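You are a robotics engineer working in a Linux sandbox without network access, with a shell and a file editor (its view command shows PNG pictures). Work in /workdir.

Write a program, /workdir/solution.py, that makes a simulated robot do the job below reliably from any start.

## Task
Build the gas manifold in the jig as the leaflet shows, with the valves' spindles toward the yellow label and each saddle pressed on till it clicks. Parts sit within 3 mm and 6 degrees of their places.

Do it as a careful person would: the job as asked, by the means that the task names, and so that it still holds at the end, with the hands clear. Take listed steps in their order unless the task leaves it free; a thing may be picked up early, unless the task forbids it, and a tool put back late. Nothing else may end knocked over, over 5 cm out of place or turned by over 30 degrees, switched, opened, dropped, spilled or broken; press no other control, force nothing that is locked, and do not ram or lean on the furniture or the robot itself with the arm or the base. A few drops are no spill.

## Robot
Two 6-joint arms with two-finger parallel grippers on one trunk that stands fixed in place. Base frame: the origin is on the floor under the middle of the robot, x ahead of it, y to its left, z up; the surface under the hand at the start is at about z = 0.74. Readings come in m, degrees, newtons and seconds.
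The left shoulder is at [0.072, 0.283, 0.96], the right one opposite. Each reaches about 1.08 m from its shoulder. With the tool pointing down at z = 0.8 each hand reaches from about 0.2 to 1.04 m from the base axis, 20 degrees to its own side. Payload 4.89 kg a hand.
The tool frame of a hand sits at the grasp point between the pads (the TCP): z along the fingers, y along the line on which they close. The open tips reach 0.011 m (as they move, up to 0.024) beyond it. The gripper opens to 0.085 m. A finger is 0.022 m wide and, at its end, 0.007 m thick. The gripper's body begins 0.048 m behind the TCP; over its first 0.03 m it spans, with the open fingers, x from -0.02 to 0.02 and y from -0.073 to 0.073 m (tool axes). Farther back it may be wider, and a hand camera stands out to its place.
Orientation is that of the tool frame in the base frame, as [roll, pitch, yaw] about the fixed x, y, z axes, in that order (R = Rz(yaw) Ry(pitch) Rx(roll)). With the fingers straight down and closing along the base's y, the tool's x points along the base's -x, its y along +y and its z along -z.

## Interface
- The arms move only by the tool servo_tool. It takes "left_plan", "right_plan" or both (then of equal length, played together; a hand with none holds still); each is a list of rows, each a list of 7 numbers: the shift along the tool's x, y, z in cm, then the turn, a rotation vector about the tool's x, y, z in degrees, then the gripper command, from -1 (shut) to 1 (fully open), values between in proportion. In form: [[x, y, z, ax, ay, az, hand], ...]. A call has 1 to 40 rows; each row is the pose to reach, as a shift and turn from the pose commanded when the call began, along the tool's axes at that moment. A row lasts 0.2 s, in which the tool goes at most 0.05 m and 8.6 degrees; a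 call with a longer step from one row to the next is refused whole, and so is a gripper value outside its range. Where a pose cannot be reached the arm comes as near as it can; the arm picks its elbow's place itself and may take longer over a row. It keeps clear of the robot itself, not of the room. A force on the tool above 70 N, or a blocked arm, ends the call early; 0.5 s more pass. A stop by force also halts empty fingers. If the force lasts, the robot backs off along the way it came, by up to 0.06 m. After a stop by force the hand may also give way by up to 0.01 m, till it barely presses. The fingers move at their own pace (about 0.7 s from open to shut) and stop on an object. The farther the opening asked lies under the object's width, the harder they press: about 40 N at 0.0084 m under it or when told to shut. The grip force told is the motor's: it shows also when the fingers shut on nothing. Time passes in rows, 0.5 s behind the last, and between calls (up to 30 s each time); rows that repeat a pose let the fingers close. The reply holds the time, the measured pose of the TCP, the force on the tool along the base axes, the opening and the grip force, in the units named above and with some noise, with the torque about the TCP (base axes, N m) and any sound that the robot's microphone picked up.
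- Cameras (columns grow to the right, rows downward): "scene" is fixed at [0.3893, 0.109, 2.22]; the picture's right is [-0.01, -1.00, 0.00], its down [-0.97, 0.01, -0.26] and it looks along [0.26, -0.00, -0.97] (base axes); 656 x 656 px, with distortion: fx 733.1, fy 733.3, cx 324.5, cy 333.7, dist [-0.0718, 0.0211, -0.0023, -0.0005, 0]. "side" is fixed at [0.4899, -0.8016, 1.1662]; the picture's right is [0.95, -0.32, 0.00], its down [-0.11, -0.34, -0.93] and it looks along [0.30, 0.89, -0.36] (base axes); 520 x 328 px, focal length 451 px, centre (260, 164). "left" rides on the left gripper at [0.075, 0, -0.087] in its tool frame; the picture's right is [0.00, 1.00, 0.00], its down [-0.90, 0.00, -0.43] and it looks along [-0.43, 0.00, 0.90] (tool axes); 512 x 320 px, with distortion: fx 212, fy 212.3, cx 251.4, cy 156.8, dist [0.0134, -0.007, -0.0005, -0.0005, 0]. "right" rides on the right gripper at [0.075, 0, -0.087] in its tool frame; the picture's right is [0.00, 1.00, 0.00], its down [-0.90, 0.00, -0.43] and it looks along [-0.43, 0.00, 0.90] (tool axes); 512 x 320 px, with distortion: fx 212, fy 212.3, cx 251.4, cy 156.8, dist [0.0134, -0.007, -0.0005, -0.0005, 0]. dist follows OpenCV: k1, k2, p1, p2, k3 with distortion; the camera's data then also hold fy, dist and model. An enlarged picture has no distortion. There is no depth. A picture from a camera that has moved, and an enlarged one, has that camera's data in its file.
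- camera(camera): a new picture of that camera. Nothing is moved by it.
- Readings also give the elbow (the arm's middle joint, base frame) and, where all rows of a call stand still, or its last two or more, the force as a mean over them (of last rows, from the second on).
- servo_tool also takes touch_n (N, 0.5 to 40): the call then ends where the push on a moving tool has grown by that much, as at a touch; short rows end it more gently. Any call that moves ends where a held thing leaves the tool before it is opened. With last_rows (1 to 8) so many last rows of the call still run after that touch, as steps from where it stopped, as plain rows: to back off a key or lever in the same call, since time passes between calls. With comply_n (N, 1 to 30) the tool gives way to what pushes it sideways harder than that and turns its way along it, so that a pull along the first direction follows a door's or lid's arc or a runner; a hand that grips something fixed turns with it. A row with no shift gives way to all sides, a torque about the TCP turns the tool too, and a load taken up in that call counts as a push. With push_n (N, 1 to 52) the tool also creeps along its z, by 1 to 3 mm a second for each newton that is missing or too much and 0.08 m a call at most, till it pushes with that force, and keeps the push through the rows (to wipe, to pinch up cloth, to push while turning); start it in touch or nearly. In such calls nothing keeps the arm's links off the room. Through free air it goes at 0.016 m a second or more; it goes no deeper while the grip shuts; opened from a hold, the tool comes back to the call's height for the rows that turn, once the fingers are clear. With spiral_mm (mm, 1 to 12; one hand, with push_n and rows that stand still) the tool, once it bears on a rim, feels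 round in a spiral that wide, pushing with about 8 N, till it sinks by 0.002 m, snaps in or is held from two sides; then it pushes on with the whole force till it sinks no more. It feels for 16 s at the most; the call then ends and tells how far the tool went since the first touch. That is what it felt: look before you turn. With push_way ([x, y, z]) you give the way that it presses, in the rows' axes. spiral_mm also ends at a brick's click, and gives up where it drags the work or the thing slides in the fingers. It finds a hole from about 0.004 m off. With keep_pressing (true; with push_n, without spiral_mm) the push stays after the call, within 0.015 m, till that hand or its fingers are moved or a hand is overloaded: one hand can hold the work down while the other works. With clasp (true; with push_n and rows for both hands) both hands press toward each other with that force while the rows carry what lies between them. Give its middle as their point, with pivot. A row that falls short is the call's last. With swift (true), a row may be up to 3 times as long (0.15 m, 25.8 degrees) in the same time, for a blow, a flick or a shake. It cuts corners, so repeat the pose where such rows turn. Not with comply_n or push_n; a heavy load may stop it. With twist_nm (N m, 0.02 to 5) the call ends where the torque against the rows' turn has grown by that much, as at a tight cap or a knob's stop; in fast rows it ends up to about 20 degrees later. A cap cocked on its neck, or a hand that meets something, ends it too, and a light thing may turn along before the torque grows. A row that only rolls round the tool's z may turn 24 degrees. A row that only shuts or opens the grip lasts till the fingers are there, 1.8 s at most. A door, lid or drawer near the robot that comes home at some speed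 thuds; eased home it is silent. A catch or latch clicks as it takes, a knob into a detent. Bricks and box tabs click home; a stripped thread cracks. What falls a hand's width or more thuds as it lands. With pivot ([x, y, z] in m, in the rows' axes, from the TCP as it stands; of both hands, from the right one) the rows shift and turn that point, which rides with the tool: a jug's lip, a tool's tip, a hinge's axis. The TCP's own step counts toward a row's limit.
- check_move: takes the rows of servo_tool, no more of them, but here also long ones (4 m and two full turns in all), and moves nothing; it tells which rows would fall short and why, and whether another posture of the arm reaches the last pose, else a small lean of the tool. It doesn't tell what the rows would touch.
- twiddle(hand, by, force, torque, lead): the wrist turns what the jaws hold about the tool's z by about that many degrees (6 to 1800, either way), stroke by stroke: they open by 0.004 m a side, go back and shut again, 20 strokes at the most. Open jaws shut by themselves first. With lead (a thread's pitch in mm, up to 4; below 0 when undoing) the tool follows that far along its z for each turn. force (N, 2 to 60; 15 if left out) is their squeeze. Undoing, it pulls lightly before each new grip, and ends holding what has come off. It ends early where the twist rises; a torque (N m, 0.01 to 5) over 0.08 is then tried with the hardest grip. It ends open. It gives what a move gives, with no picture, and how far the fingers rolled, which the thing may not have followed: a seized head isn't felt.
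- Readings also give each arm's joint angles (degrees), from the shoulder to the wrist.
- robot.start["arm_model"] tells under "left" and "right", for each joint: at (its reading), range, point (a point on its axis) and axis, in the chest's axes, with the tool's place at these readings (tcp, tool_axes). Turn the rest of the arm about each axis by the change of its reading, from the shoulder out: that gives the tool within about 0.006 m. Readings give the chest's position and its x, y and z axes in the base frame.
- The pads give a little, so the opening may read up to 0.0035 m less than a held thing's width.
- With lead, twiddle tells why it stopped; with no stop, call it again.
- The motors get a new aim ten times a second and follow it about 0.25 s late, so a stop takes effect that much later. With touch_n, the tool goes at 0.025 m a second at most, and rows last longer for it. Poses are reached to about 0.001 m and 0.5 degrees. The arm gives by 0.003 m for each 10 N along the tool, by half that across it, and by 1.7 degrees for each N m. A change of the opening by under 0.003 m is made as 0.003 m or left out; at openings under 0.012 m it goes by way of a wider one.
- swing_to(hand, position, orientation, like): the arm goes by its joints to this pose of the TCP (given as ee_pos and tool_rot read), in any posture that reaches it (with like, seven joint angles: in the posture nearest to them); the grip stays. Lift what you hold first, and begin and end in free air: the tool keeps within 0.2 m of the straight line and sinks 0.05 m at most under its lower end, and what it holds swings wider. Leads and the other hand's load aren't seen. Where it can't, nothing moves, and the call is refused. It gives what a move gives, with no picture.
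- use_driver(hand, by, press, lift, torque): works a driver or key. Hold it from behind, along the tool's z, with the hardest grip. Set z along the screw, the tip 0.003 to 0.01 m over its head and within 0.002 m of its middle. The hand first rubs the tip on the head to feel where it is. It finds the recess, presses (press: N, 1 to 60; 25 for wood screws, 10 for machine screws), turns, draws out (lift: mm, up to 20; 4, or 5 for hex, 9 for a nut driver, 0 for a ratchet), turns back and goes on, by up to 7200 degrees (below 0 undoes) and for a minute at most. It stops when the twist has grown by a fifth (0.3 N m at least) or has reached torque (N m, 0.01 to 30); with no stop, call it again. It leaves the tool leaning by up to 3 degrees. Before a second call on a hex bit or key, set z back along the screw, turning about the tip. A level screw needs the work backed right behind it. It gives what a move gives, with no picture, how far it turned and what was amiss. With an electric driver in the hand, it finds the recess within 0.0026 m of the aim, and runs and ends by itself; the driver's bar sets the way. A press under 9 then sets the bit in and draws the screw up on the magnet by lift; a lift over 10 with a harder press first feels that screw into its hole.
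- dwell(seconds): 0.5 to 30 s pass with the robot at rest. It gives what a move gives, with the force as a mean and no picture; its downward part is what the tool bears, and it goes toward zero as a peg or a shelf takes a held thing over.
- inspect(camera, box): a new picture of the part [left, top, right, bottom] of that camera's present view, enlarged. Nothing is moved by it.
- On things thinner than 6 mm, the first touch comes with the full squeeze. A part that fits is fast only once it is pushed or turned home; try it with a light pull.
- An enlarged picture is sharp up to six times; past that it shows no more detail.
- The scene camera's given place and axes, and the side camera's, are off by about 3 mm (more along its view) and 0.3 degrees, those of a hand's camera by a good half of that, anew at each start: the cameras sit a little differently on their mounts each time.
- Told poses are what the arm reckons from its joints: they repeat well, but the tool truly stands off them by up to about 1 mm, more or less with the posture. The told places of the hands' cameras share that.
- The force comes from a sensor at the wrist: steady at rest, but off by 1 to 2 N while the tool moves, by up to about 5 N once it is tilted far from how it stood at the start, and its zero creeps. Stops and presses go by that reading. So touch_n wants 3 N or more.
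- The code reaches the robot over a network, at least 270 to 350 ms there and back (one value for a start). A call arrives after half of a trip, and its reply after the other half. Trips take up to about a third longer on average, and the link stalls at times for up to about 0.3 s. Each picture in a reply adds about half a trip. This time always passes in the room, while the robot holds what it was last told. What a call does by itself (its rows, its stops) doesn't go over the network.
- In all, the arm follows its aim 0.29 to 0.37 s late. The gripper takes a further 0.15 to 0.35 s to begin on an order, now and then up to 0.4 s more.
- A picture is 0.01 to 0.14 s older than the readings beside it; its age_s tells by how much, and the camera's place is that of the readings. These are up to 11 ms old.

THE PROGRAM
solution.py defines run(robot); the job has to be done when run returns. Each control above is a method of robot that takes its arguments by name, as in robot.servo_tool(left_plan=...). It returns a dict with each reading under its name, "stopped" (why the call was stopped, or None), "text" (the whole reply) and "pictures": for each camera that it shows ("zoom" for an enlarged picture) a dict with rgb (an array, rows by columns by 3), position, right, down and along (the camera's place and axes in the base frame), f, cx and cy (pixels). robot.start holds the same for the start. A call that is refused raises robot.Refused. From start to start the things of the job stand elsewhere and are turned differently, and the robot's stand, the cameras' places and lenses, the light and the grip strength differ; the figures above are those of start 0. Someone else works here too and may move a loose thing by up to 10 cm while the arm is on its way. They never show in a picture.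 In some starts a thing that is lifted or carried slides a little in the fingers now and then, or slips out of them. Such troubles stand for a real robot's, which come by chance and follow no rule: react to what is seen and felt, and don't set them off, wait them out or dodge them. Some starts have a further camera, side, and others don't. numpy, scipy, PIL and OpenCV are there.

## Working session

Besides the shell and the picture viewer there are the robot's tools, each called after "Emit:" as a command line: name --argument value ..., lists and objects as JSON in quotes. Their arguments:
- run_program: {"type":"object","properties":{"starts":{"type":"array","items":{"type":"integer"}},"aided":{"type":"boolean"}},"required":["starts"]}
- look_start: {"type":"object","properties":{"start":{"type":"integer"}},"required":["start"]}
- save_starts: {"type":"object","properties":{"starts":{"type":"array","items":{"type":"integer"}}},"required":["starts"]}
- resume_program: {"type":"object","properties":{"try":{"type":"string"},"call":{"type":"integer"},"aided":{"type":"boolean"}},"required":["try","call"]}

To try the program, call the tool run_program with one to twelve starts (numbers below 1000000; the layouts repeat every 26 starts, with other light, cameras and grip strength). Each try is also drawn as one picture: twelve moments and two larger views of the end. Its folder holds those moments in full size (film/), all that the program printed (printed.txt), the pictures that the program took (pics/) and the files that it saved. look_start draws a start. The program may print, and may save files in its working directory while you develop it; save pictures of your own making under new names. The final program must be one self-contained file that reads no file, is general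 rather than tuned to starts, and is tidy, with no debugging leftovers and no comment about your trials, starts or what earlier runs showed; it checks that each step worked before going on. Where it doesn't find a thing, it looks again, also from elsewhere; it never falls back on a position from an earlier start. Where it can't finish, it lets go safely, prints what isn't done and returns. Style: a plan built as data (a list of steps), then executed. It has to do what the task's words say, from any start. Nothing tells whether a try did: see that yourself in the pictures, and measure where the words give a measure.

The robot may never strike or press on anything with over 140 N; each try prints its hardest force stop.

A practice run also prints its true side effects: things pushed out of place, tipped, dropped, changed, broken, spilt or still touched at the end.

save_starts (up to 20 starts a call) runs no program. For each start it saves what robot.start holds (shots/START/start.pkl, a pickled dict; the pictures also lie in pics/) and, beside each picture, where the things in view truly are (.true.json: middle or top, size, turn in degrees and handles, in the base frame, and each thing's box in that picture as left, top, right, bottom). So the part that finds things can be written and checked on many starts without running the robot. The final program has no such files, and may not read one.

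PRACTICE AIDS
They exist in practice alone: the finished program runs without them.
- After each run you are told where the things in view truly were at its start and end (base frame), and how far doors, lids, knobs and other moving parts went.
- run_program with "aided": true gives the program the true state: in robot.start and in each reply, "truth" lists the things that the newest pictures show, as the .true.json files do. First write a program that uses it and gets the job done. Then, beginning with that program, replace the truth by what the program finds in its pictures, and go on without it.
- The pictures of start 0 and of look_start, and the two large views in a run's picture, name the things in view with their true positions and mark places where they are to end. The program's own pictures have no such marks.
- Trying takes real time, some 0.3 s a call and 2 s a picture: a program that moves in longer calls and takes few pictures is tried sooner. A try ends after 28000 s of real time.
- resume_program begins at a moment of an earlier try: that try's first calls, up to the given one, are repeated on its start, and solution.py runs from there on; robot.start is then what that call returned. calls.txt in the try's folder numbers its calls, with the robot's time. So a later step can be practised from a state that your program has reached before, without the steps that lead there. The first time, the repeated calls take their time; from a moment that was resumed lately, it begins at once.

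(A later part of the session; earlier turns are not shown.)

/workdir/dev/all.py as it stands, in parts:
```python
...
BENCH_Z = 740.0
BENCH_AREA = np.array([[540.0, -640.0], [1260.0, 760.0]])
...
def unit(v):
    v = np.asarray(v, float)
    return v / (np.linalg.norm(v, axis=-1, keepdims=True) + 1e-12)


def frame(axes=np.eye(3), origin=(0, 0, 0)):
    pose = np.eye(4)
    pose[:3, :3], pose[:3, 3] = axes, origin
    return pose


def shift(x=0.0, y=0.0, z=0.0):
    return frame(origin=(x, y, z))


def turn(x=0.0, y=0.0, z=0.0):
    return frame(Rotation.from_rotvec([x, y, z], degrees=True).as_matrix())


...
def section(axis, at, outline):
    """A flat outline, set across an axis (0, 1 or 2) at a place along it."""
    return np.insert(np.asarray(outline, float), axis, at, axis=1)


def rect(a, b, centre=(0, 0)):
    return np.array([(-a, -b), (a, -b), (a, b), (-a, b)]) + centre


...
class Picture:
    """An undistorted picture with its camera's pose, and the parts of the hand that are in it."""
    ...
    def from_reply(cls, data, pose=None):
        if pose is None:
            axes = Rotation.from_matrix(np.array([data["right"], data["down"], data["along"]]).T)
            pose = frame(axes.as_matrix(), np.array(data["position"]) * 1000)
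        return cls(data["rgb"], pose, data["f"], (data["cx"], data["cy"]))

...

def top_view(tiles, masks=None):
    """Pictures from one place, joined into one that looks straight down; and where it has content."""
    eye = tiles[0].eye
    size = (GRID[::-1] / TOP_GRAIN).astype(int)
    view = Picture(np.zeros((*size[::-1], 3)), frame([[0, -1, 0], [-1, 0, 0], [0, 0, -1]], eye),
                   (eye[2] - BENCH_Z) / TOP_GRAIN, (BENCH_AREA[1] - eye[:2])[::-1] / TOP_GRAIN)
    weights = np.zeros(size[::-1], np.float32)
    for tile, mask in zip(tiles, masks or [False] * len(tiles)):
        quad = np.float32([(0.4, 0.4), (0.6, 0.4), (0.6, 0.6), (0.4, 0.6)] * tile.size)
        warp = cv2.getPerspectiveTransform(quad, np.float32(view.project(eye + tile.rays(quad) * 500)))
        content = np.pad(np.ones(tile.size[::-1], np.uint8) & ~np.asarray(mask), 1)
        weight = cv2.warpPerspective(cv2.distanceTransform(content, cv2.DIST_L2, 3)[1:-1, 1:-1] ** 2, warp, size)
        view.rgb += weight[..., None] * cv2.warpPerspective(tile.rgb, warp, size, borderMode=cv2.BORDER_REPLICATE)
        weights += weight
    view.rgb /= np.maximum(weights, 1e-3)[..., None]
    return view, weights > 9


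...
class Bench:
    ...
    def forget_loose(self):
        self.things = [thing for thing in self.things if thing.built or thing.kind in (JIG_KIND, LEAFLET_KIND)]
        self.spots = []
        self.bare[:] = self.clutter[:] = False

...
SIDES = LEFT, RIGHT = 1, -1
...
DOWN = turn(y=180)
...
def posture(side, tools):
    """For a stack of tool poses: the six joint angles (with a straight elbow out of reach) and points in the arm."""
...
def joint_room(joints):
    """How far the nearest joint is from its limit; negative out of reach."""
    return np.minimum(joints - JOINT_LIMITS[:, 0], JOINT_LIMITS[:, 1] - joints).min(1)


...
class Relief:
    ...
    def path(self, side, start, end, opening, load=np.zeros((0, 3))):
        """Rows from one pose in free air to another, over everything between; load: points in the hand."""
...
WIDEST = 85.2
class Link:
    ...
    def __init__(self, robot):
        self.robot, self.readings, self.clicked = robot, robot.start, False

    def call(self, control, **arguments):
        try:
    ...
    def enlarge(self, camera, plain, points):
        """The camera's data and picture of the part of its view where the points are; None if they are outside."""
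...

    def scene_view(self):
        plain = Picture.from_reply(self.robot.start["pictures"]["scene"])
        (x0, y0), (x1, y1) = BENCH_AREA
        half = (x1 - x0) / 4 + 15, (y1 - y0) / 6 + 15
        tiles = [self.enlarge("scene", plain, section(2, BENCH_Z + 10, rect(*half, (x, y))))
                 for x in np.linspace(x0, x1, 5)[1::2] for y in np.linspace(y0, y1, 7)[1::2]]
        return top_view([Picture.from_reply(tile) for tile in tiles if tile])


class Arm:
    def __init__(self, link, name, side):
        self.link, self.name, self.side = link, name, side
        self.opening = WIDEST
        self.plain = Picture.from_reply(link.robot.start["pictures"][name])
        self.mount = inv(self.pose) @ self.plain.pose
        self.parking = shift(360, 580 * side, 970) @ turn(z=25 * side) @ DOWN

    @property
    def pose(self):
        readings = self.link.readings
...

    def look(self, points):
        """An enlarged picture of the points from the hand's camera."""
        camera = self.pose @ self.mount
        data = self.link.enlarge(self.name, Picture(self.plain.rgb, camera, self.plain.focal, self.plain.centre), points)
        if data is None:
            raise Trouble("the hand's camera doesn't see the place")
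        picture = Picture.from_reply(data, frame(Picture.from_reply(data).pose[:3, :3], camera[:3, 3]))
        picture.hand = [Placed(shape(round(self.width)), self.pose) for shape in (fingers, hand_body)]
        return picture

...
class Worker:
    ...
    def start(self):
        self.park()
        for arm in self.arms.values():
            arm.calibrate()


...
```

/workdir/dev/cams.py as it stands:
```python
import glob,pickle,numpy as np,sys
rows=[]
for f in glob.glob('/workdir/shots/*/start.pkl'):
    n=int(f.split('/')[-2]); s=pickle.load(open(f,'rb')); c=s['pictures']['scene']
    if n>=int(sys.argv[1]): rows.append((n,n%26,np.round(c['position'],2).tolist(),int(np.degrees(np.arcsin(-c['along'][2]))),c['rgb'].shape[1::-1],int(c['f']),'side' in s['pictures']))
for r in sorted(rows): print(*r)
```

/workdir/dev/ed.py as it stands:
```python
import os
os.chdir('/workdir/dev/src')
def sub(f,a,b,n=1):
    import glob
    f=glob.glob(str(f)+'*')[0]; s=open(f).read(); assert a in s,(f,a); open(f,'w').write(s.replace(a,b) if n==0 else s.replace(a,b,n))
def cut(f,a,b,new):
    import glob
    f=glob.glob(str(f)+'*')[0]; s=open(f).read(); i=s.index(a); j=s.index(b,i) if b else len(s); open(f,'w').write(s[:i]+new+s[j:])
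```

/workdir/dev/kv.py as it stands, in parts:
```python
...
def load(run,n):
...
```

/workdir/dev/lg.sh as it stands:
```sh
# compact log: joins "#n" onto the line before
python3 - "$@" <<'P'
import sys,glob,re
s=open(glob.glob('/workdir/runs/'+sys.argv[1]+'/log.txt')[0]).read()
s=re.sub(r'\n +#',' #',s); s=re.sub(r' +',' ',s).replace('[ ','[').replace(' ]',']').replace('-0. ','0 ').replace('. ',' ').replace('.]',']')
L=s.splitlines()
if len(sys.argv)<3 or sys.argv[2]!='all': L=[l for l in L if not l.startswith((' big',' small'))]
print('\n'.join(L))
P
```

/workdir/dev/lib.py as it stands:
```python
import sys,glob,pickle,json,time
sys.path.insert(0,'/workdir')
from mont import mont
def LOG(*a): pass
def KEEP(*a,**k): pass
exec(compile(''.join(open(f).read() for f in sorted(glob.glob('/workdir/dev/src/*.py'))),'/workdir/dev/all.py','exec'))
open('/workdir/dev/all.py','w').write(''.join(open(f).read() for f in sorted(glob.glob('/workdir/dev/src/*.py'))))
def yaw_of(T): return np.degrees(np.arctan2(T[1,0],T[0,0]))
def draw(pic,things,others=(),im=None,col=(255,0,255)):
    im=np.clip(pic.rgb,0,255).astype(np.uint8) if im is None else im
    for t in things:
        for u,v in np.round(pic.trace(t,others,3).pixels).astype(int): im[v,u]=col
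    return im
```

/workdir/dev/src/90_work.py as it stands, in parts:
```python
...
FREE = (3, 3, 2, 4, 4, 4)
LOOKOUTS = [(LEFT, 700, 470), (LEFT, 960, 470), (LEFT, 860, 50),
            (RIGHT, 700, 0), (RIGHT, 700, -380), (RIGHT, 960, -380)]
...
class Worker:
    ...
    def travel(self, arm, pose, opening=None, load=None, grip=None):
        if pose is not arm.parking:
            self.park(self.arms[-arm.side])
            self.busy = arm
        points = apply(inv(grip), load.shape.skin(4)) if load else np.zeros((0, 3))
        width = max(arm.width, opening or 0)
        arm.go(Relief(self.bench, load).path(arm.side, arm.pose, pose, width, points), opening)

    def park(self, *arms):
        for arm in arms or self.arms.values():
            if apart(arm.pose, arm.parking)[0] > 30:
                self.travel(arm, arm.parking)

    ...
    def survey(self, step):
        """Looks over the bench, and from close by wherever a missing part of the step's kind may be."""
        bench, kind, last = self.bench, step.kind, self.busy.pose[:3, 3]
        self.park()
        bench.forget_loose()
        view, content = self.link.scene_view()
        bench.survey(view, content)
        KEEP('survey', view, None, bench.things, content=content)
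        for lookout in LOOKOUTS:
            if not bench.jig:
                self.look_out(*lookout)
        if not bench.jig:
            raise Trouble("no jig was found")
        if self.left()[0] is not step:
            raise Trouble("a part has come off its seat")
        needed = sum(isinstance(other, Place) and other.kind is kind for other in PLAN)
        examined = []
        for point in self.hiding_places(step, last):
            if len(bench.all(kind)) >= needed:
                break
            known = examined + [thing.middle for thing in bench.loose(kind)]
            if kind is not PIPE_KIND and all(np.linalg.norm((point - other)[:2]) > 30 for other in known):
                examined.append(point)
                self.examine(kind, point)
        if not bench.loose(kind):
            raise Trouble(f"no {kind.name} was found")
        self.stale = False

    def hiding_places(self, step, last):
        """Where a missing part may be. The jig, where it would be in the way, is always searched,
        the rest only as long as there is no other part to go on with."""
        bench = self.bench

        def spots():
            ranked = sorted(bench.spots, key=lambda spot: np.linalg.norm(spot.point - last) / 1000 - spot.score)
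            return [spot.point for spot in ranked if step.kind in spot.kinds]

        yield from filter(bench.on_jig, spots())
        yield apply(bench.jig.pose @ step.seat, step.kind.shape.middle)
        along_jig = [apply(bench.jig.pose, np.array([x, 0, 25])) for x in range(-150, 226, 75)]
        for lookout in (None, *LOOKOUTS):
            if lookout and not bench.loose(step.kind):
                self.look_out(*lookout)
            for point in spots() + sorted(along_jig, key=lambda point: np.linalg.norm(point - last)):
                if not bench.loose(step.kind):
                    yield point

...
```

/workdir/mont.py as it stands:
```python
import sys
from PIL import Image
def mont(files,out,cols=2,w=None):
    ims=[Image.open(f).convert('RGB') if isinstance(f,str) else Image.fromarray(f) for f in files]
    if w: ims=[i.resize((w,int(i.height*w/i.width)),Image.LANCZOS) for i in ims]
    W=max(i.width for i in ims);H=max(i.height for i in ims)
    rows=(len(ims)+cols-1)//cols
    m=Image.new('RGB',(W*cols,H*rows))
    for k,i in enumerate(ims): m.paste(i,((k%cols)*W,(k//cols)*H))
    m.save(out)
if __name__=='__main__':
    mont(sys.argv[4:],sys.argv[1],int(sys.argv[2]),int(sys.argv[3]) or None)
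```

```bash
cd /workdir; python3 dev/cams.py 50 | awk '{printf "%s%s", $0, (NR%2?"   |   ":"\n")}'
```

```text
55 3 [0.2, -0.6, 1.13] 14 (656, 656) 693 True   |   58 6 [0.52, -0.03, 1.87] 73 (656, 656) 542 True
59 7 [0.48, -0.07, 1.85] 73 (656, 656) 508 True   |   60 8 [0.47, -0.76, 1.28] 27 (656, 656) 567 True
61 9 [0.53, -0.06, 1.87] 81 (656, 656) 482 True   |   62 10 [-0.03, -0.93, 1.13] 10 (656, 656) 805 True
63 11 [0.61, -0.03, 1.92] 75 (656, 656) 514 True   |   64 12 [0.38, 0.19, 2.23] 73 (656, 656) 816 True
78 0 [0.52, 0.13, 1.89] 76 (656, 656) 503 True   |   79 1 [0.57, 0.07, 1.85] 75 (656, 656) 592 True
80 2 [0.58, 0.35, 1.89] 72 (656, 656) 542 True   |   81 3 [0.58, 0.17, 1.79] 75 (656, 656) 617 True
82 4 [0.98, 0.01, 1.93] 79 (656, 656) 524 True   |   83 5 [0.89, 0.01, 1.94] 82 (656, 656) 599 True
84 6 [0.88, -0.03, 1.9] 84 (656, 656) 602 True   |   85 7 [0.57, 0.25, 1.84] 72 (656, 656) 511 True
86 8 [0.67, -0.64, 1.56] 47 (656, 656) 665 True   |   87 9 [0.41, -0.67, 2.0] 55 (656, 656) 786 True
88 10 [0.24, -1.08, 1.21] 14 (656, 656) 816 True   |   89 11 [0.47, 0.02, 1.89] 74 (656, 656) 517 True
90 12 [0.56, -0.26, 1.87] 70 (656, 656) 586 True   |   104 0 [0.51, -0.18, 1.84] 72 (656, 656) 514 True
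105 1 [0.62, -0.3, 1.81] 72 (656, 656) 617 True   |   106 2 [0.34, -1.03, 1.31] 20 (656, 656) 816 True
107 3 [0.44, -0.66, 1.16] 20 (656, 656) 646 True   |   108 4 [0.95, -0.03, 1.94] 81 (656, 656) 524 True
109 5 [0.53, 0.08, 1.92] 77 (656, 656) 652 True   |   110 6 [0.98, -0.75, 1.44] 42 (656, 656) 635 True
111 7 [0.54, -0.1, 1.86] 75 (656, 656) 522 True   |   112 8 [0.03, -0.96, 1.19] 13 (656, 656) 798 True
113 9 [0.46, 0.18, 1.87] 69 (656, 656) 458 True   |   114 10 [0.46, 0.21, 1.85] 70 (656, 656) 550 True
115 11 [0.58, 0.01, 1.92] 80 (656, 656) 475 True   |   116 12 [0.46, -0.67, 1.57] 41 (656, 656) 731 True
130 0 [0.51, -0.01, 1.88] 73 (656, 656) 526 True   |   131 1 [0.58, -0.24, 1.82] 74 (656, 656) 633 True
132 2 [0.54, 0.24, 1.9] 73 (656, 656) 609 True   |   133 3 [0.64, -0.16, 1.75] 71 (656, 656) 620 True
134 4 [0.28, 0.25, 2.19] 65 (656, 656) 657 True   |   135 5 [0.76, 0.23, 1.93] 79 (656, 656) 600 True
136 6 [0.57, 0.17, 1.88] 75 (656, 656) 627 True   |   137 7 [0.51, 0.14, 1.85] 74 (656, 656) 542 True
138 8 [0.3, -0.6, 1.42] 37 (656, 656) 565 True   |   139 9 [0.93, -0.62, 1.58] 50 (656, 656) 543 True
140 10 [0.67, 0.11, 1.9] 85 (656, 656) 546 True   |   141 11 [0.6, -0.09, 1.91] 79 (656, 656) 495 True
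142 12 [0.62, -0.26, 1.88] 71 (656, 656) 596 True   |   156 0 [0.45, 0.24, 2.04] 71 (656, 656) 616 True
157 1 [0.56, 0.02, 1.85] 76 (656, 656) 577 True   |   158 2 [0.59, -0.23, 1.86] 70 (656, 656) 569 True
159 3 [0.58, -0.66, 1.37] 34 (656, 656) 687 True   |   160 4 [0.48, -0.09, 1.9] 74 (656, 656) 537 True
161 5 [0.47, -0.08, 1.9] 73 (656, 656) 576 True   |   162 6 [0.56, 0.27, 1.86] 71 (656, 656) 650 True
163 7 [0.59, 0.11, 1.87] 78 (656, 656) 518 True   |   164 8 [0.53, -0.78, 1.27] 26 (656, 656) 665 True
165 9 [0.82, 0.15, 1.9] 80 (656, 656) 556 True   |   166 10 [0.21, -1.07, 1.15] 13 (656, 656) 816 True
167 11 [0.54, -0.21, 1.87] 68 (656, 656) 581 True   |   168 12 [0.58, 0.09, 1.92] 81 (656, 656) 649 True
```

```bash
cd /workdir; python3 - <<'E'
import pickle,sys,numpy as np
sys.path.insert(0,'.')
from mont import mont
mont([pickle.load(open(f'shots/{n}/start.pkl','rb'))['pictures']['scene']['rgb'] for n in (62,88,112,106,138,116)],'v/a.png',3,520)
d=pickle.load(open('runs/023_start52/k027.pkl','rb')); import cv2; print(cv2.imdecode(d['pics'][0]['jpg'],1).shape)
E
sed -n '1,95p' dev/src/30_vision.py
```

```text
(320, 512, 3)
# ---------------------------------------------------------------- vision

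EDGE_WAYS = 8
Placed = namedtuple("Placed", "shape pose")
Match = namedtuple("Match", "score pose")
Fit = namedtuple("Fit", "evidence share pose")
Trace = namedtuple("Trace", "points pixels normals")


def colour_maps(rgb):
    """How much each pixel belongs to each of the colours."""
    r, g, b = np.moveaxis(rgb, 2, 0)
    total = r + g + b + 30
    warm, yellow = (r - g) / total, (g - b) / total
    blue = ramp(yellow, -0.05, -0.12)
    red = ramp(warm, 0.10, 0.20)
    green = ramp(warm, -0.05, -0.11) * (1 - blue)
    rest = (1 - blue) * (1 - red) * (1 - green)
    gold = rest * ramp(yellow, 0.03, 0.09)
    dark = rest * ramp(total, 330, 230)
    return np.stack([green, gold, red, blue, dark, (rest - dark) * ramp(yellow, 0.26, 0.12)])


def edge_maps(rgb):
    """How much of an edge lies near each pixel, for each direction of its normal."""
    smooth = cv2.GaussianBlur(rgb, (0, 0), 0.7)
    dx, dy = (cv2.Sobel(smooth, cv2.CV_32F, *order) / 8 for order in ((1, 0), (0, 1)))
    xx, yy, xy = (dx * dx).sum(2), (dy * dy).sum(2), (dx * dy).sum(2)
    weight = (xx + yy) / (xx + yy + 60) / (xx + yy + 1e-3) ** 3
    maps = []
    for angle in np.arange(EDGE_WAYS) * np.pi / EDGE_WAYS:
        c, s = float(np.cos(angle)), float(np.sin(angle))
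        edge = weight * (c * c * xx + 2 * c * s * xy + s * s * yy) ** 3
        maps.append(cv2.GaussianBlur(edge, (0, 0), 0.7) - 0.5 * cv2.GaussianBlur(edge, (0, 0), 5))
    return np.stack(maps) / 0.7


class Picture:
    """An undistorted picture with its camera's pose, and the parts of the hand that are in it."""

    def __init__(self, rgb, pose, focal, centre):
        self.rgb, self.pose, self.focal = np.asarray(rgb, np.float32), pose, focal
        self.centre, self.eye = np.asarray(centre, float), pose[:3, 3]
        self.size = np.array(self.rgb.shape[1::-1])
        self.reductions, self.layers, self.hand = {}, None, []

    @classmethod
    def from_reply(cls, data, pose=None):
        if pose is None:
            axes = Rotation.from_matrix(np.array([data["right"], data["down"], data["along"]]).T)
            pose = frame(axes.as_matrix(), np.array(data["position"]) * 1000)
        return cls(data["rgb"], pose, data["f"], (data["cx"], data["cy"]))

    def project(self, points):
        local = (points - self.eye) @ self.pose[:3, :3]
        return local[..., :2] / np.maximum(local[..., 2:], 1) * self.focal + self.centre

    def rays(self, pixels):
        flat = (pixels - self.centre) / self.focal
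        return np.insert(flat, 2, 1, axis=-1) @ self.pose[:3, :3].T

    def on_plane(self, pixels, point, normal=UP):
        rays = self.rays(pixels)
        return self.eye + rays * ((point - self.eye) @ normal / (rays @ normal))[..., None]

    def grain(self, point):
        """The size of a pixel at a point."""
        return max((point - self.eye) @ self.pose[:3, 2], 1) / self.focal

    def holds(self, pixels, margin=3):
        return ((pixels >= margin) & (pixels < self.size - margin)).all(-1)

    def reduced(self, point, grain):
        """This picture, shrunk till a pixel covers about that grain at the point."""
        level = max(0, round(3 * np.log2(grain / self.grain(point))))
        if level not in self.reductions:
            scale = 2 ** (-level / 3)
            rgb = cv2.resize(self.rgb, None, fx=scale, fy=scale, interpolation=cv2.INTER_AREA)
            small = Picture(rgb, self.pose, self.focal * scale, (self.centre + 0.5) * scale - 0.5)
            small.layers = np.concatenate([colour_maps(rgb), edge_maps(rgb)])
            self.reductions[level] = small
        return self.reductions[level]

    def cast(self, things, rays):
        """Reach and colour of the first of the things that each ray meets."""
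        reach, colour = np.full(len(rays), np.inf), np.full(len(rays), NO_COLOUR)
        for thing in things:
            hit, tint = thing.shape.cast(apply(inv(thing.pose), self.eye), rays @ thing.pose[:3, :3])
            reach, colour = np.minimum(reach, hit), np.where(hit < reach, tint, colour)
        return reach, colour

    def trace(self, thing, others, spacing):
        """The points of a thing's edges that show in this picture, some pixels apart."""
        step = spacing * self.grain(apply(thing.pose, thing.shape.middle))
        points, ways = thing.shape.outline(apply(inv(thing.pose), self.eye), step)
```

View /workdir/v/a.png

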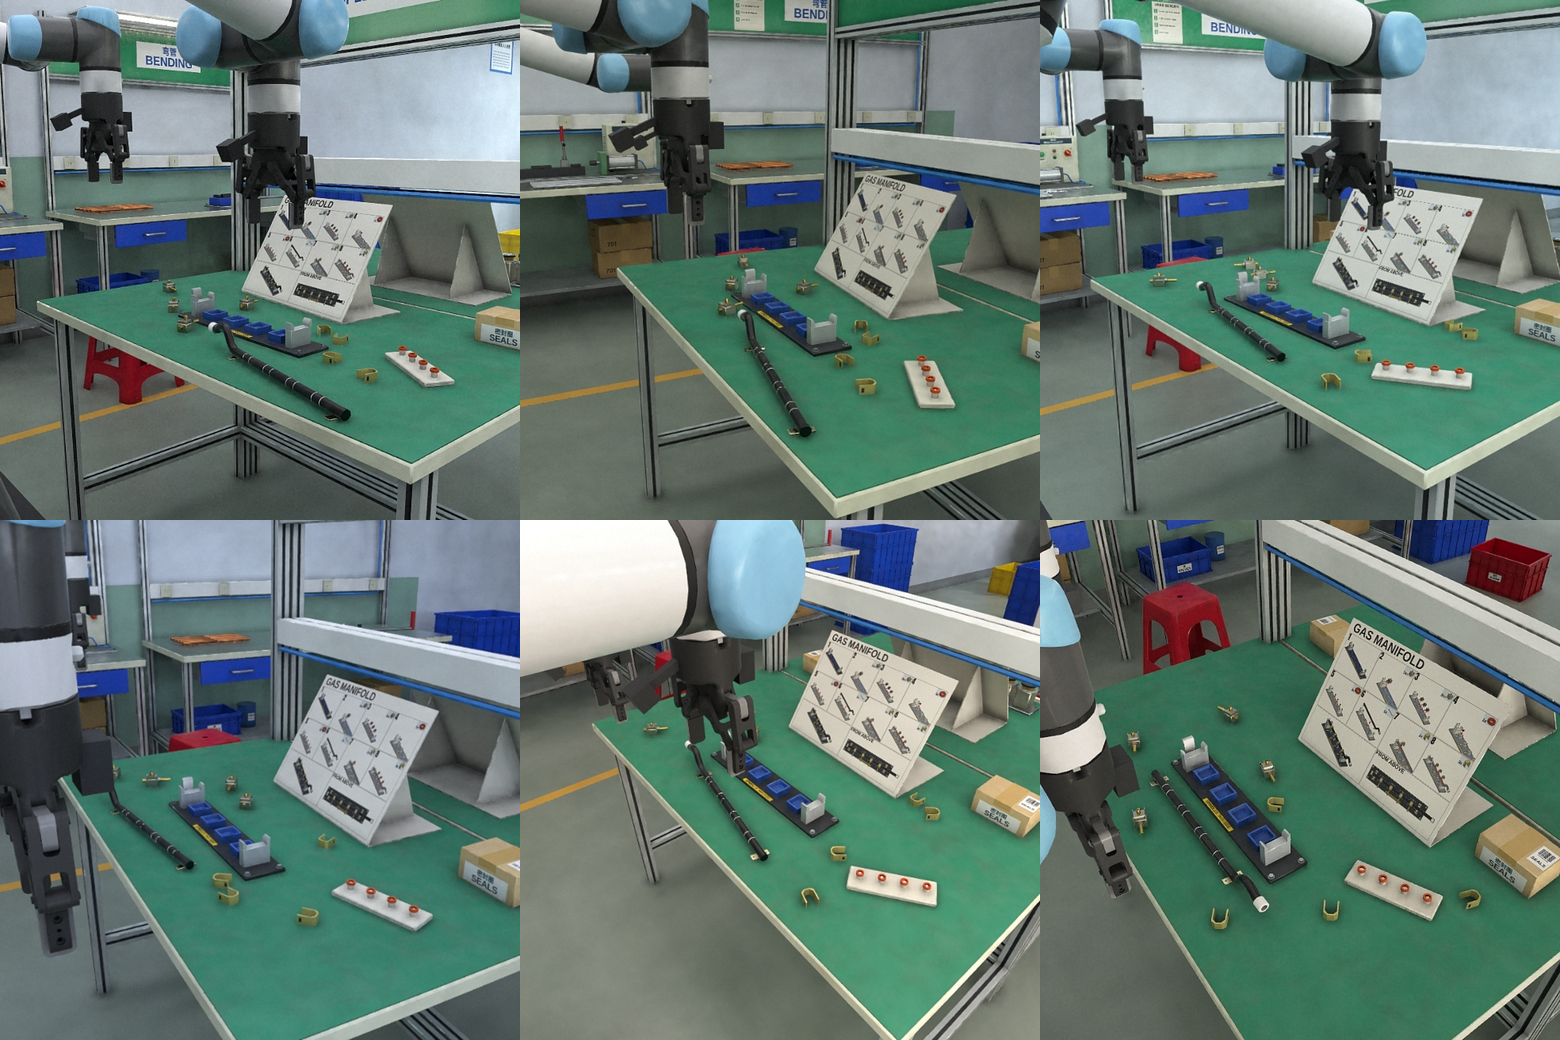

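```bash
cd /workdir; cat > dev/p7.py <<'E'
exec(open('/workdir/dev/lib.py').read())
mount=frame(np.array([[0,1,0],[-0.90,0,-0.43],[-0.43,0,0.90]]).T/np.hypot(.9,.43),(75,0,-87)); mount[:3,0]=(0,1,0)
pts=np.array([(x,y,740) for x in np.linspace(600,1130,8) for y in np.linspace(-520,640,13)])
res=[]
for side in SIDES:
  for yaw in (0,180):
    for lean in range(-50,51,5):
      for x in range(500,901,25):
        for y in (0,60,120):
          for z in range(1200,1560,25):
            tool=shift(x,y,z)@turn(z=yaw)@DOWN@turn(y=lean); cam=tool@mount
            loc=(pts-cam[:3,3])@cam[:3,:3]; u,v=(loc[:,:2]/loc[:,2:]).T
            if loc[:,2].min()<0 or abs(u).max()>1.17 or v.min()<-0.72 or v.max()>0.17: continue
            j,l=posture(side,tool[None]); r=joint_room(j)[0]
            if r>8:
                d=pts-cam[:3,3]; el=np.degrees(np.arcsin(-unit(d)[:,2]))
                res.append((round(el.min(),1),round(el.mean()),side,yaw,lean,x,y,z,round(r),cam[:3,3].round().tolist(),j.round().tolist(),l[0,-1].round().tolist()))
for side in SIDES:
  for yaw in (0,180):
    for r in sorted([r for r in res if r[2]==side and r[3]==yaw],reverse=True)[:4]: print(*r)
E
python3 dev/p7.py
```

```text
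40.0 56 1 0 -15 625 60 1375 8 [530.0, 60.0, 1440.0] [[-23.0, 29.0, 20.0, 63.0, 96.0, -22.0]] [562.0, 60.0, 1609.0]
40.0 54 1 0 -20 525 60 1450 11 [425.0, 60.0, 1506.0] [[-28.0, 20.0, 23.0, 60.0, 99.0, -27.0]] [442.0, 60.0, 1677.0]
39.8 55 1 0 -15 575 60 1400 12 [480.0, 60.0, 1465.0] [[-25.0, 24.0, 24.0, 62.0, 96.0, -24.0]] [512.0, 60.0, 1634.0]
39.7 55 1 0 -20 525 120 1475 10 [425.0, 120.0, 1531.0] [[-22.0, 17.0, 22.0, 58.0, 97.0, -21.0]] [442.0, 120.0, 1702.0]
47.7 63 1 180 35 575 60 1500 9 [587.0, 60.0, 1614.0] [[-29.0, 21.0, 21.0, 74.0, 106.0, 156.0]] [436.0, 60.0, 1698.0]
47.5 64 1 180 30 625 60 1450 9 [646.0, 60.0, 1563.0] [[-25.0, 25.0, 21.0, 74.0, 102.0, 158.0]] [504.0, 60.0, 1660.0]
47.2 64 1 180 30 650 60 1425 12 [671.0, 60.0, 1538.0] [[-24.0, 25.0, 27.0, 79.0, 102.0, 159.0]] [529.0, 60.0, 1635.0]
47.2 62 1 180 40 500 60 1550 10 [502.0, 60.0, 1665.0] [[-35.0, 16.0, 22.0, 72.0, 111.0, 152.0]] [344.0, 60.0, 1735.0]
37.8 53 -1 0 -25 500 0 1450 12 [395.0, 0.0, 1497.0] [[37.0, 21.0, 24.0, 65.0, 105.0, 34.0]] [398.0, 0.0, 1669.0]
37.7 53 -1 0 -20 550 60 1375 8 [450.0, 60.0, 1431.0] [[37.0, 31.0, 20.0, 67.0, 102.0, 36.0]] [467.0, 60.0, 1602.0]
37.5 54 -1 0 -15 575 0 1375 8 [480.0, 0.0, 1440.0] [[30.0, 29.0, 20.0, 62.0, 98.0, 29.0]] [512.0, 0.0, 1609.0]
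37.5 53 -1 0 -20 550 0 1400 15 [450.0, 0.0, 1456.0] [[33.0, 24.0, 27.0, 68.0, 101.0, 31.0]] [467.0, 0.0, 1627.0]
45.4 61 -1 180 40 525 60 1475 11 [527.0, 60.0, 1590.0] [[44.0, 25.0, 23.0, 79.0, 116.0, -144.0]] [369.0, 60.0, 1660.0]
45.2 61 -1 180 35 575 60 1425 13 [587.0, 60.0, 1539.0] [[39.0, 27.0, 25.0, 81.0, 111.0, -146.0]] [436.0, 60.0, 1623.0]
44.8 62 -1 180 35 550 0 1475 12 [562.0, -0.0, 1589.0] [[36.0, 22.0, 24.0, 76.0, 110.0, -149.0]] [411.0, 0.0, 1673.0]
44.8 60 -1 180 40 500 60 1475 16 [502.0, 60.0, 1590.0] [[45.0, 22.0, 28.0, 80.0, 117.0, -142.0]] [344.0, 60.0, 1660.0]
```

```bash
cd /workdir && cat > /tmp/e1.py <<'E'
exec(open('/workdir/dev/ed.py').read())
cut(80,'    def scene_view(self):','\n\nclass Arm','''    def look(self, points):
        """An enlarged picture of the points from the scene camera; None if it doesn't see them."""
        data = self.enlarge("scene", self.scene, points)
        return data and Picture.from_reply(data)
''')
sub(80,'''        self.robot, self.readings, self.clicked = robot, robot.start, False
''','''        self.robot, self.readings, self.clicked = robot, robot.start, False
        self.scene = Picture.from_reply(robot.start["pictures"]["scene"])
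''')
sub(50,'''def top_view(tiles, masks=None):''','''def patches(rows, columns):
    """The corners of overlapping patches that cover the bench."""
    size = (BENCH_AREA[1] - BENCH_AREA[0]) / (rows, columns)
    return [section(2, BENCH_Z + 10, rect(*size / 2 + 15, BENCH_AREA[0] + size * np.add(index, 0.5)))
            for index in np.ndindex(rows, columns)]


def top_view(tiles, masks=None):''')
sub(90,'''        self.park()
        bench.forget_loose()
        view, content = self.link.scene_view()
''','''        bench.forget_loose()
''')
sub(90,'''        bench.forget_loose()
''','''        view, content = self.overview()
        bench.forget_loose()
''')
sub(90,'''    def hiding_places(self, step, last):''','''    def overview(self):
        """A top view of the whole bench: by the scene camera if that looks down steeply, else by a hand's."""
        self.park()
        if unit(self.link.scene.eye - [*BENCH_AREA.mean(0), BENCH_Z])[2] > STEEP:
            return top_view([tile for tile in map(self.link.look, patches(2, 3)) if tile])
        arm = self.arms[LEFT]
        self.travel(arm, OVERHEAD, WIDEST)
        tiles = [arm.look(patch) for patch in patches(4, 4)]
        self.park()
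        return top_view(tiles)

    def hiding_places(self, step, last):''')
sub(90,'''LOOKOUTS = [''','''STEEP = np.sin(np.radians(60))
OVERHEAD = shift(630, 60, 1420) @ turn(z=180) @ DOWN @ turn(y=28)
LOOKOUTS = [''')
E
python3 /tmp/e1.py; sed -n '/def survey(self, step)/,/def overview/p' dev/src/90_work.py; sh dev/lg.sh 024_start58 | cut -c1-170 | sed -n '/LEG t.*saddle 1/,$p' | head -90
```

```text
    def survey(self, step):
        """Looks over the bench, and from close by wherever a missing part of the step's kind may be."""
        bench, kind, last = self.bench, step.kind, self.busy.pose[:3, 3]
        view, content = self.overview()
        bench.forget_loose()
        bench.survey(view, content)
        KEEP('survey', view, None, bench.things, content=content)
        for lookout in LOOKOUTS:
            if not bench.jig:
                self.look_out(*lookout)
        if not bench.jig:
            raise Trouble("no jig was found")
        if self.left()[0] is not step:
            raise Trouble("a part has come off its seat")
        needed = sum(isinstance(other, Place) and other.kind is kind for other in PLAN)
        examined = []
        for point in self.hiding_places(step, last):
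            if len(bench.all(kind)) >= needed:
                break
            known = examined + [thing.middle for thing in bench.loose(kind)]
            if kind is not PIPE_KIND and all(np.linalg.norm((point - other)[:2]) > 30 for other in known):
                examined.append(point)
                self.examine(kind, point)
        if not bench.loose(kind):
            raise Trouble(f"no {kind.name} was found")
        self.stale = False

    def overview(self):
LEG t 835.8 saddle 1 over its valve R [648 -230] w 25.6 c 11.0 tilt [45 -45] [690 -60] 
 look saddle 0.85 [0.9 0.5 0] [-0.1 0 0.1] #60
 shut 25.6 21.4 [0.6 -0.1 -0.1]
 hand 0.84 [-0.9 0 0.1] [0.4 0.2 -0] 25.6 #61
 lowered True [0.5 0.3 -0.5] [0.6, 0.1, 2.5]
LEG t 865.4 saddle 1 over its valve R [1082 -299] w 33.0 c 7.1 tilt [30 15] [727 -282] ROUGH
 look saddle 0.84 [-1.1 2.1 -0] [-0.2 -0.1 -0.1] #62
 shut 27.6 23.1 [-0.2 0.1 -0.4]
 !! [] stopped in row 1 (right hand): the held thing left the tool; the commanded pose is now the measured one
 aside False 12.4 [1069 -294 830]
TROUBLE saddle 1 over its valve: stopped in row 1 (right hand): the held thing left the tool; the commanded pose is now the measured one
 stray 0.08 [791 -16 750] #64
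 stray 0.03 [828 -115 782] #65
 stray 0.09 [823 159 790] #66
 stray 0.07 [821 161 793] #67
LEG t 1000.8 saddle 1 over its valve L [690 -59] w 25.6 c 1.8 tilt [15 15] 
 look saddle 0.94 [1.5 -0.1 0.1] [0 -0.1 1.2] #68
 shut 25.6 21.0 [0.2 0 0.6]
 aside False 15.6 [837 116 864]
TROUBLE saddle 1 over its valve: INJECTED drop
 stray 1.65 [830 113 802]
 examine saddle [830 112 801] 3 0.96 1218 ([830.3, 112.5, 792.5], [-0.0, -0.0, 1.0]) #70
 truth [830 112 793] -92.0 0
 stray 0.12 [791 7 750] #71
 stray 0.05 [835 -114 778] #72
 stray 0.09 [824 159 790] #73
 truth [830 112 793] -92.0 0
 stray 0.04 [828 -115 782] #74
LEG t 1173.3 saddle 1 over its valve L [830 113] w 25.6 c 2.6 tilt [0 0] 
 look saddle 0.97 [0.2 -1.3 0] [-0.1 -0.4 -0.3] #75
 lowered True [0.2 0.2 1.3] [0.0, 1.5, 1.3]
 !! ['heard: snap'] stopped in row 16 (left hand): the force on the tool changed by as much as was asked; the commanded pose now l
 press 22 0.0 0.0
LEG t 1200.3 saddle 2 over its valve R [933 -63] w 25.6 c 11.9 tilt [15 15] [705 0] 
 look saddle 0.94 [0.7 0.3 -0.1] [0 -0.1 0.6] #76
 shut 26.0 21.0 [-0.3 0.3 -0.7]
 hand 0.83 [-0.2 0 0.9] [-0.1 0 -0.2] 26.0 #77
 lowered True [0.5 -0.3 0.3] [-0.1, -0.2, 1.2]
LEG t 1260.5 saddle 2 over its valve L [705 0] w 25.6 c 5.2 tilt [-45 45] 
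 look saddle 0.97 [0.9 -0.5 0.2] [0 0.1 -0.4] #78
 shut 25.2 19.8 [0.1 -0.5 -0.2]
 hand 0.96 [-0.2 0 0.1] [0.3 0.2 -0.2] 25.2 #79
 look jig 0.81 [1 -0.8 0.1] [0 0 -0] #80
 lowered True [0.1 -0.4 -0.2] [-0.9, 0.6, 1.8]
 look saddle 0.94 [-0.1 -0.8 0.2] [-0.3 0.1 0.4] #81
 lowered True [0.2 -0.1 1.5] [0.3, 0.7, 1.0]
 !! ['heard: snap'] stopped in row 16 (left hand): the force on the tool changed by as much as was asked; the commanded pose now l
 press 22 0.09999999999999964 -0.0
LEG t 1312.4 saddle 3 over its valve R [662 -161] w 25.6 c 10.9 tilt [0 0] [705 -140] 
 look saddle 0.95 [1 -0.1 0] [0 -0.1 -0.4] #82
 shut 26.0 20.6 [-0.5 0.1 -0.1]
 hand 0.81 [0.1 0 0.5] [0 0.2 0.3] 26.0 #83
 lowered True [-0.1 0.1 -0.4] [-0.5, -1.2, 2.0]
LEG t 1372.5 saddle 3 over its valve L [705 -140] w 25.6 c 5.2 tilt [-45 45] 
 look saddle 0.98 [0.1 -0.1 0.1] [-0.1 0.1 -0] #84
 shut 25.2 19.8 [-0.7 -0.1 -0.3]
 hand 0.96 [0.5 -0.1 0.2] [0.5 0 0.3] 25.2 #85
 look jig 0.93 [0.1 0.1 -0.1] [0 0 0] #86
 lowered False [0.8 -0.4 -0.4] [-1.5, -0.5, 3.8]
 look saddle 0.94 [0.6 -0.3 0.3] [-0.3 0.1 0] #87
 lowered True [0.1 0.2 1.2] [0.6, 0.9, 1.3]
 !! ['heard: snap'] stopped in row 16 (left hand): the force on the tool changed by as much as was asked; the commanded pose now l
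 press 22 0.20000000000000018 -0.0
 stray 0.06 [836 -113 774] #89
 stray 0.04 [834 -116 778] #90
 stray 0.05 [837 138 802] #91
 truth [830 112 791] -92.0 0
 stray 0.0 [993 -163 741] #92
 stray 0.05 [1006 -50 744] #93
 stray 0.04 [1011 -13 744] #94
 stray 0.04 [1015 61 748] #95
 stray 0.05 [1001 -109 744] #96 #97
 stray 0.0 [988 -212 748] #98
 stray 0.0 [994 -218 756] #99
 stray 0.03 [1013 -166 796] #100
 stray 0.1 [1024 124 744] #101 #102
 stray 0.09 [1024 147 748] #103 #104
 truth [1156 -197 756] -56.0 91
 stray 0.05 [1029 161 744] #105
 stray 0.27 [790 11 749]
 stray 0.29 [790 -6 748]
 examine saddle [790 -3 747] 3 0.46 11 ([801.7, -12.0, 759.0], [0.27, 0.93, -0.25]) #106
 truth [831 37 791] 90.0 0
 truth [831 -38 791] 90.0 0
 stray 0.27 [790 -24 749]
 stray 0.29 [790 -11 749]
 examine saddle [790 -11 748] 3 0.47 76 ([791.1, -3.9, 758.7], [0.06, -0.98, 0.21]) #107
 truth [831 -38 791] 90.0 0
 stray 0.2 [790 46 749]
 stray 0.26 [790 -10 749]
```

```bash
cd /workdir; for s in 55 56 58 59; do sh dev/lg.sh 024_start$s | cut -c1-170 | grep -A6 ROUGH | grep -v "^ look\|stray"; done; echo; sh dev/lg.sh 024_start59 | cut -c1-170 | sed -n '/LEG t.*seal 1/,$p' | grep -v stray | head -70; echo; sh dev/lg.sh 024_start58 | cut -c1-170 | grep -B6 -A2 "isn't in the fin"; sh dev/lg.sh 024_start56 | cut -c1-170 | grep -B6 -A2 "isn't in the fin"
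```

```text
LEG t 1165.8 valve 4 in its nest L [806 500] w 27.0 c 4.7 tilt [15 15] [801 507] ROUGH
 shut 25.9 31.5 [0.2 -0.2 -0.2]
 lowered False [-0.6 0.1 -1.9] [-0.1, 0.6, 0.2]
LEG t 1198.3 valve 4 in its nest L [800 510] w 26.0 c 1.7 tilt [0 -0] 
 shut 25.9 29.0 [0.2 0.2 -0.1]
LEG t 484.1 seal 3 on its spigot R [959 -275] w 18.0 c 2.9 tilt [15 15] [703 -248] ROUGH
 shut 15.1 11.5 [0.2 0 -0.1]
 lowered False [0 0.6 -1.5] [-0.4, 0.1, -0.6]
LEG t 527.4 seal 3 on its spigot R [931 -199] w 15.6 c 2.2 tilt [30 30] 
 shut 12.5 2.3 [-0.3 -0.7 0.1]
--
LEG t 818.1 seal 4 on its spigot R [701 -249] w 18.0 c 4.7 tilt [0 -0] [700 -260] ROUGH
 shut 11.3 0.1 [0.1 0.3 -0.8]
 lowered False [-0.3 -0.1 -0.6] [-0.7, -1.2, 1.2]
LEG t 872.5 seal 4 on its spigot L [701 -248] w 15.6 c 5.0 tilt [-15 -15] 
 shut 13.3 1.5 [0.4 -0.3 -0.2]
--
LEG t 1334.6 saddle 4 over its valve L [964 89] w 27.0 c 5.4 tilt [15 15] [726 38] ROUGH
 shut 25.5 24.3 [0 0.4 1]
 lowered False [0 0.4 -2.4] [0.9, 0.3, 0.3]
LEG t 1382.0 saddle 4 over its valve L [726 37] w 25.6 c 5.2 tilt [-45 45] 
 shut 25.2 21.7 [-0.4 -0.6 -0.5]
LEG t 170.4 seal 1 on its spigot R [943 -389] w 18.0 c 2.9 tilt [15 15] [773 -368] ROUGH
 shut 14.8 7.3 [0.4 0.1 0.2]
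 lowered False [-0.3 -0.6 -1.7] [0.8, -0.5, 0.2]
LEG t 217.0 seal 1 on its spigot R [917 -356] w 15.6 c 2.1 tilt [30 30] 
 shut 12.0 5.1 [0 0 -0.2]
--
LEG t 865.4 saddle 1 over its valve R [1082 -299] w 33.0 c 7.1 tilt [30 15] [727 -282] ROUGH
 shut 27.6 23.1 [-0.2 0.1 -0.4]
 !! [] stopped in row 1 (right hand): the held thing left the tool; the commanded pose is now the measured one
 aside False 12.4 [1069 -294 830]
TROUBLE saddle 1 over its valve: stopped in row 1 (right hand): the held thing left the tool; the commanded pose is now the measured one
--
LEG t 4156.2 saddle 4 over its valve L [805 -15] w 33.0 c 6.8 tilt [15 15] [707 -36] ROUGH
TROUBLE saddle 4 over its valve: the hand met something on its way to the saddle
 truth [830 112 791] -92.0 0
LEG t 177.9 valve 4 in its nest L [767 -68] w 42.0 c 5.5 tilt [15 15] [811 312] ROUGH
TROUBLE valve 4 in its nest: the valve isn't where it was
 examine valve [774 -76 766] 3 0.76 1268 ([770.4, -85.8, 756.6], [-0.95, 0.26, 0.16]) #19
--
LEG t 274.1 valve 4 in its nest L [769 -65] w 39.0 c 5.6 tilt [0 15] [828 286] ROUGH
 shut 36.0 30.9 [0.3 0.9 -0.8]
 lowered False [1.1 -0.1 -1.4] [1.3, 0.6, -0.4]
LEG t 344.0 valve 4 in its nest L [827 284] w 69.3 c 15.6 tilt [-30 60] [750 334] 
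 shut 69.8 28.4 [-0.3 0.7 -0]

LEG t 427.7 seal 1 on its spigot R [876 -415] w 15.6 c 2.2 tilt [30 30] 
 look seal 0.88 [-3.7 1.7 0] [0.1 0 0.6] #28
 shut 15.5 11.1 [0.3 -0.9 -0.3]
 !! ['heard: thud'] None
 aside True 13.0 [817 128 877]
 lowered False [-0.1 -0.2 0] [-0.8, 0.6, 1.7]
TROUBLE seal 1 on its spigot: INJECTED drop
 examine seal [802 139 752] 3 0.93 357 ([805.0, 138.7, 752.2], [0.02, 0.02, 1.0]) #30
 truth [805 139 750] 24.0 0
NUDGE t 538.0 seal [805 139 752] L [0.2 0.1 -1] [7 4 0]
 pushed [6.5 4 -0.3]
 examine seal [803 140 751] 3 0.93 338 ([805.5, 139.1, 751.0], [0.02, 0.01, 1.0]) #32
 truth [805 139 750] 24.0 0
NUDGE t 600.3 seal [806 139 751] R [0.9 0 -0.5] [7 4 0]
 pushed [6.7 3.6 0.2]
 examine seal [802 139 751] 3 0.93 341 ([805.0, 138.7, 751.8], [0.02, 0.0, 1.0]) #34
 truth [805 139 750] 24.0 0
NUDGE t 681.7 seal [805 139 752] L [0.1 0.2 -1] [7 4 0]
 pushed [7 4.4 0.1]
 examine seal [803 139 750] 3 0.88 299 ([805.6, 138.7, 751.3], [0.02, 0.01, 1.0]) #36
 truth [805 139 750] 24.0 0
NUDGE t 737.3 seal [806 139 751] R [0.1 0.2 -1] [8 2 0]
 pushed [7.9 2.3 -0.2]
 examine seal [802 139 751] 3 0.85 298 ([805.0, 138.5, 751.9], [0.02, -0.03, 1.0]) #38
 truth [805 139 750] 24.0 0
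NUDGE t 814.5 seal [805 139 752] L [0.2 0.2 -1] [7 4 0]
 pushed [7 3.7 -0.3]
 examine seal [803 140 751] 3 0.93 367 ([805.6, 139.3, 750.9], [0.01, 0.0, 1.0]) #40
 truth [805 139 750] 24.0 0
NUDGE t 871.4 seal [806 139 751] R [0.8 -0.4 -0.5] [8 2 0]
 pushed [7.6 2.6 0.7]
 examine seal [803 139 751] 3 0.91 325 ([805.5, 138.8, 751.9], [0.02, 0.01, 1.0]) #42
 truth [806 139 750] 23.0 0
NUDGE t 955.1 seal [806 139 752] L [0.1 0.3 -1] [8 2 0]
 pushed [7.6 2.1 -0.3]
 examine seal [804 139 750] 3 0.93 337 ([806.0, 139.0, 750.9], [0.02, 0.0, 1.0]) #44
 truth [806 139 750] 23.0 0
NUDGE t 1013.0 seal [806 139 751] L [0.8 -0.4 -0.5] [8 2 0]
 pushed [7.5 1.3 0.5]
 examine seal [805 140 750] 3 0.94 339 ([806.5, 139.4, 750.9], [0.01, -0.0, 1.0]) #46
 truth [806 139 750] 23.0 0
TROUBLE seal 1 on its spigot: the hand can't get at the part
 examine seal [805 139 750] 3 0.93 354 ([806.3, 139.1, 750.7], [0.01, -0.01, 1.0]) #48
 truth [806 139 750] 23.0 0
NUDGE t 1123.7 seal [806 139 751] R [0.8 -0.4 -0.5] [8 2 0]
 pushed [8 1.7 0.5]
 examine seal [805 139 751] 3 0.88 257 ([806.8, 139.1, 751.8], [0.02, 0.01, 1.0]) #50
 truth [807 139 750] 22.0 0
NUDGE t 1210.9 seal [807 139 752] R [0.2 0.2 -1] [7 4 0]
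 pushed [6.9 3.8 -0.4]

LEG t 363.4 seal 1 on its spigot L [828 71] w 15.6 c 5.5 tilt [1 0] 
 look seal 0.86 [0.2 -0.7 0] [0.1 0 -0.7] #23
 shut 12.4 0.2 [0.5 0.2 -0.9]
 hand 0.28 [-6.6 1.1 -3.9] [0 3.3 0.1] 12.4 #24
 aside True 12.4 [828 109 858]
 lowered False [0.7 0.3 -1.6] [0.0, 1.3, 0.4]
TROUBLE seal 1 on its spigot: the seal isn't in the fingers as it should be
 stray 1.04 [827 71 752]
 examine seal [828 70 751] 3 0.91 442 ([828.0, 70.5, 750.4], [0.0, -0.02, 1.0]) #26
--
LEG t 666.9 seal 4 on its spigot R [773 -369] w 15.6 c 4.0 tilt [15 15] 
 look seal 0.94 [0.2 0.4 0] [-0.1 -0.1 -0.9] #48
 shut 12.0 0.2 [-0.6 0.3 -1]
 hand 0.34 [10.9 -0.9 6.2] [0 3.2 -0] 12.0 #49
 aside True 12.0 [831 -110 858]
 lowered True [-0.3 -0.3 2.5] [-0.2, -0.8, 0.8]
TROUBLE seal 4 on its spigot: the seal isn't in the fingers as it should be
LEG t 703.8 seal 4 on its spigot R [772 -370] w 15.6 c 4.1 tilt [30 30] 
 look seal 0.9 [0.5 2.8 0] [-0.1 -0.1 -0.2] #51
LEG t 758.6 seal 4 on its spigot R [703 -250] w 15.6 c 4.4 tilt [0 0] 
 look seal 0.86 [0.5 2.3 -0] [0.1 0.1 0.5] #53
 shut 12.5 1.1 [0.7 0.5 -0.4]
 hand 0.31 [7.9 -0.5 3.3] [0 3.8 -0] 12.5 #54
 aside True 12.5 [830 -12 857]
 lowered False [0.2 -0.1 0.2] [-0.6, -1.1, 3.1]
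TROUBLE seal 4 on its spigot: the seal isn't in the fingers as it should be
LEG t 818.1 seal 4 on its spigot R [701 -249] w 18.0 c 4.7 tilt [0 -0] [700 -260] ROUGH
 look seal 0.85 [0.4 2.4 -0] [0 -0.1 -0.5] #56
```

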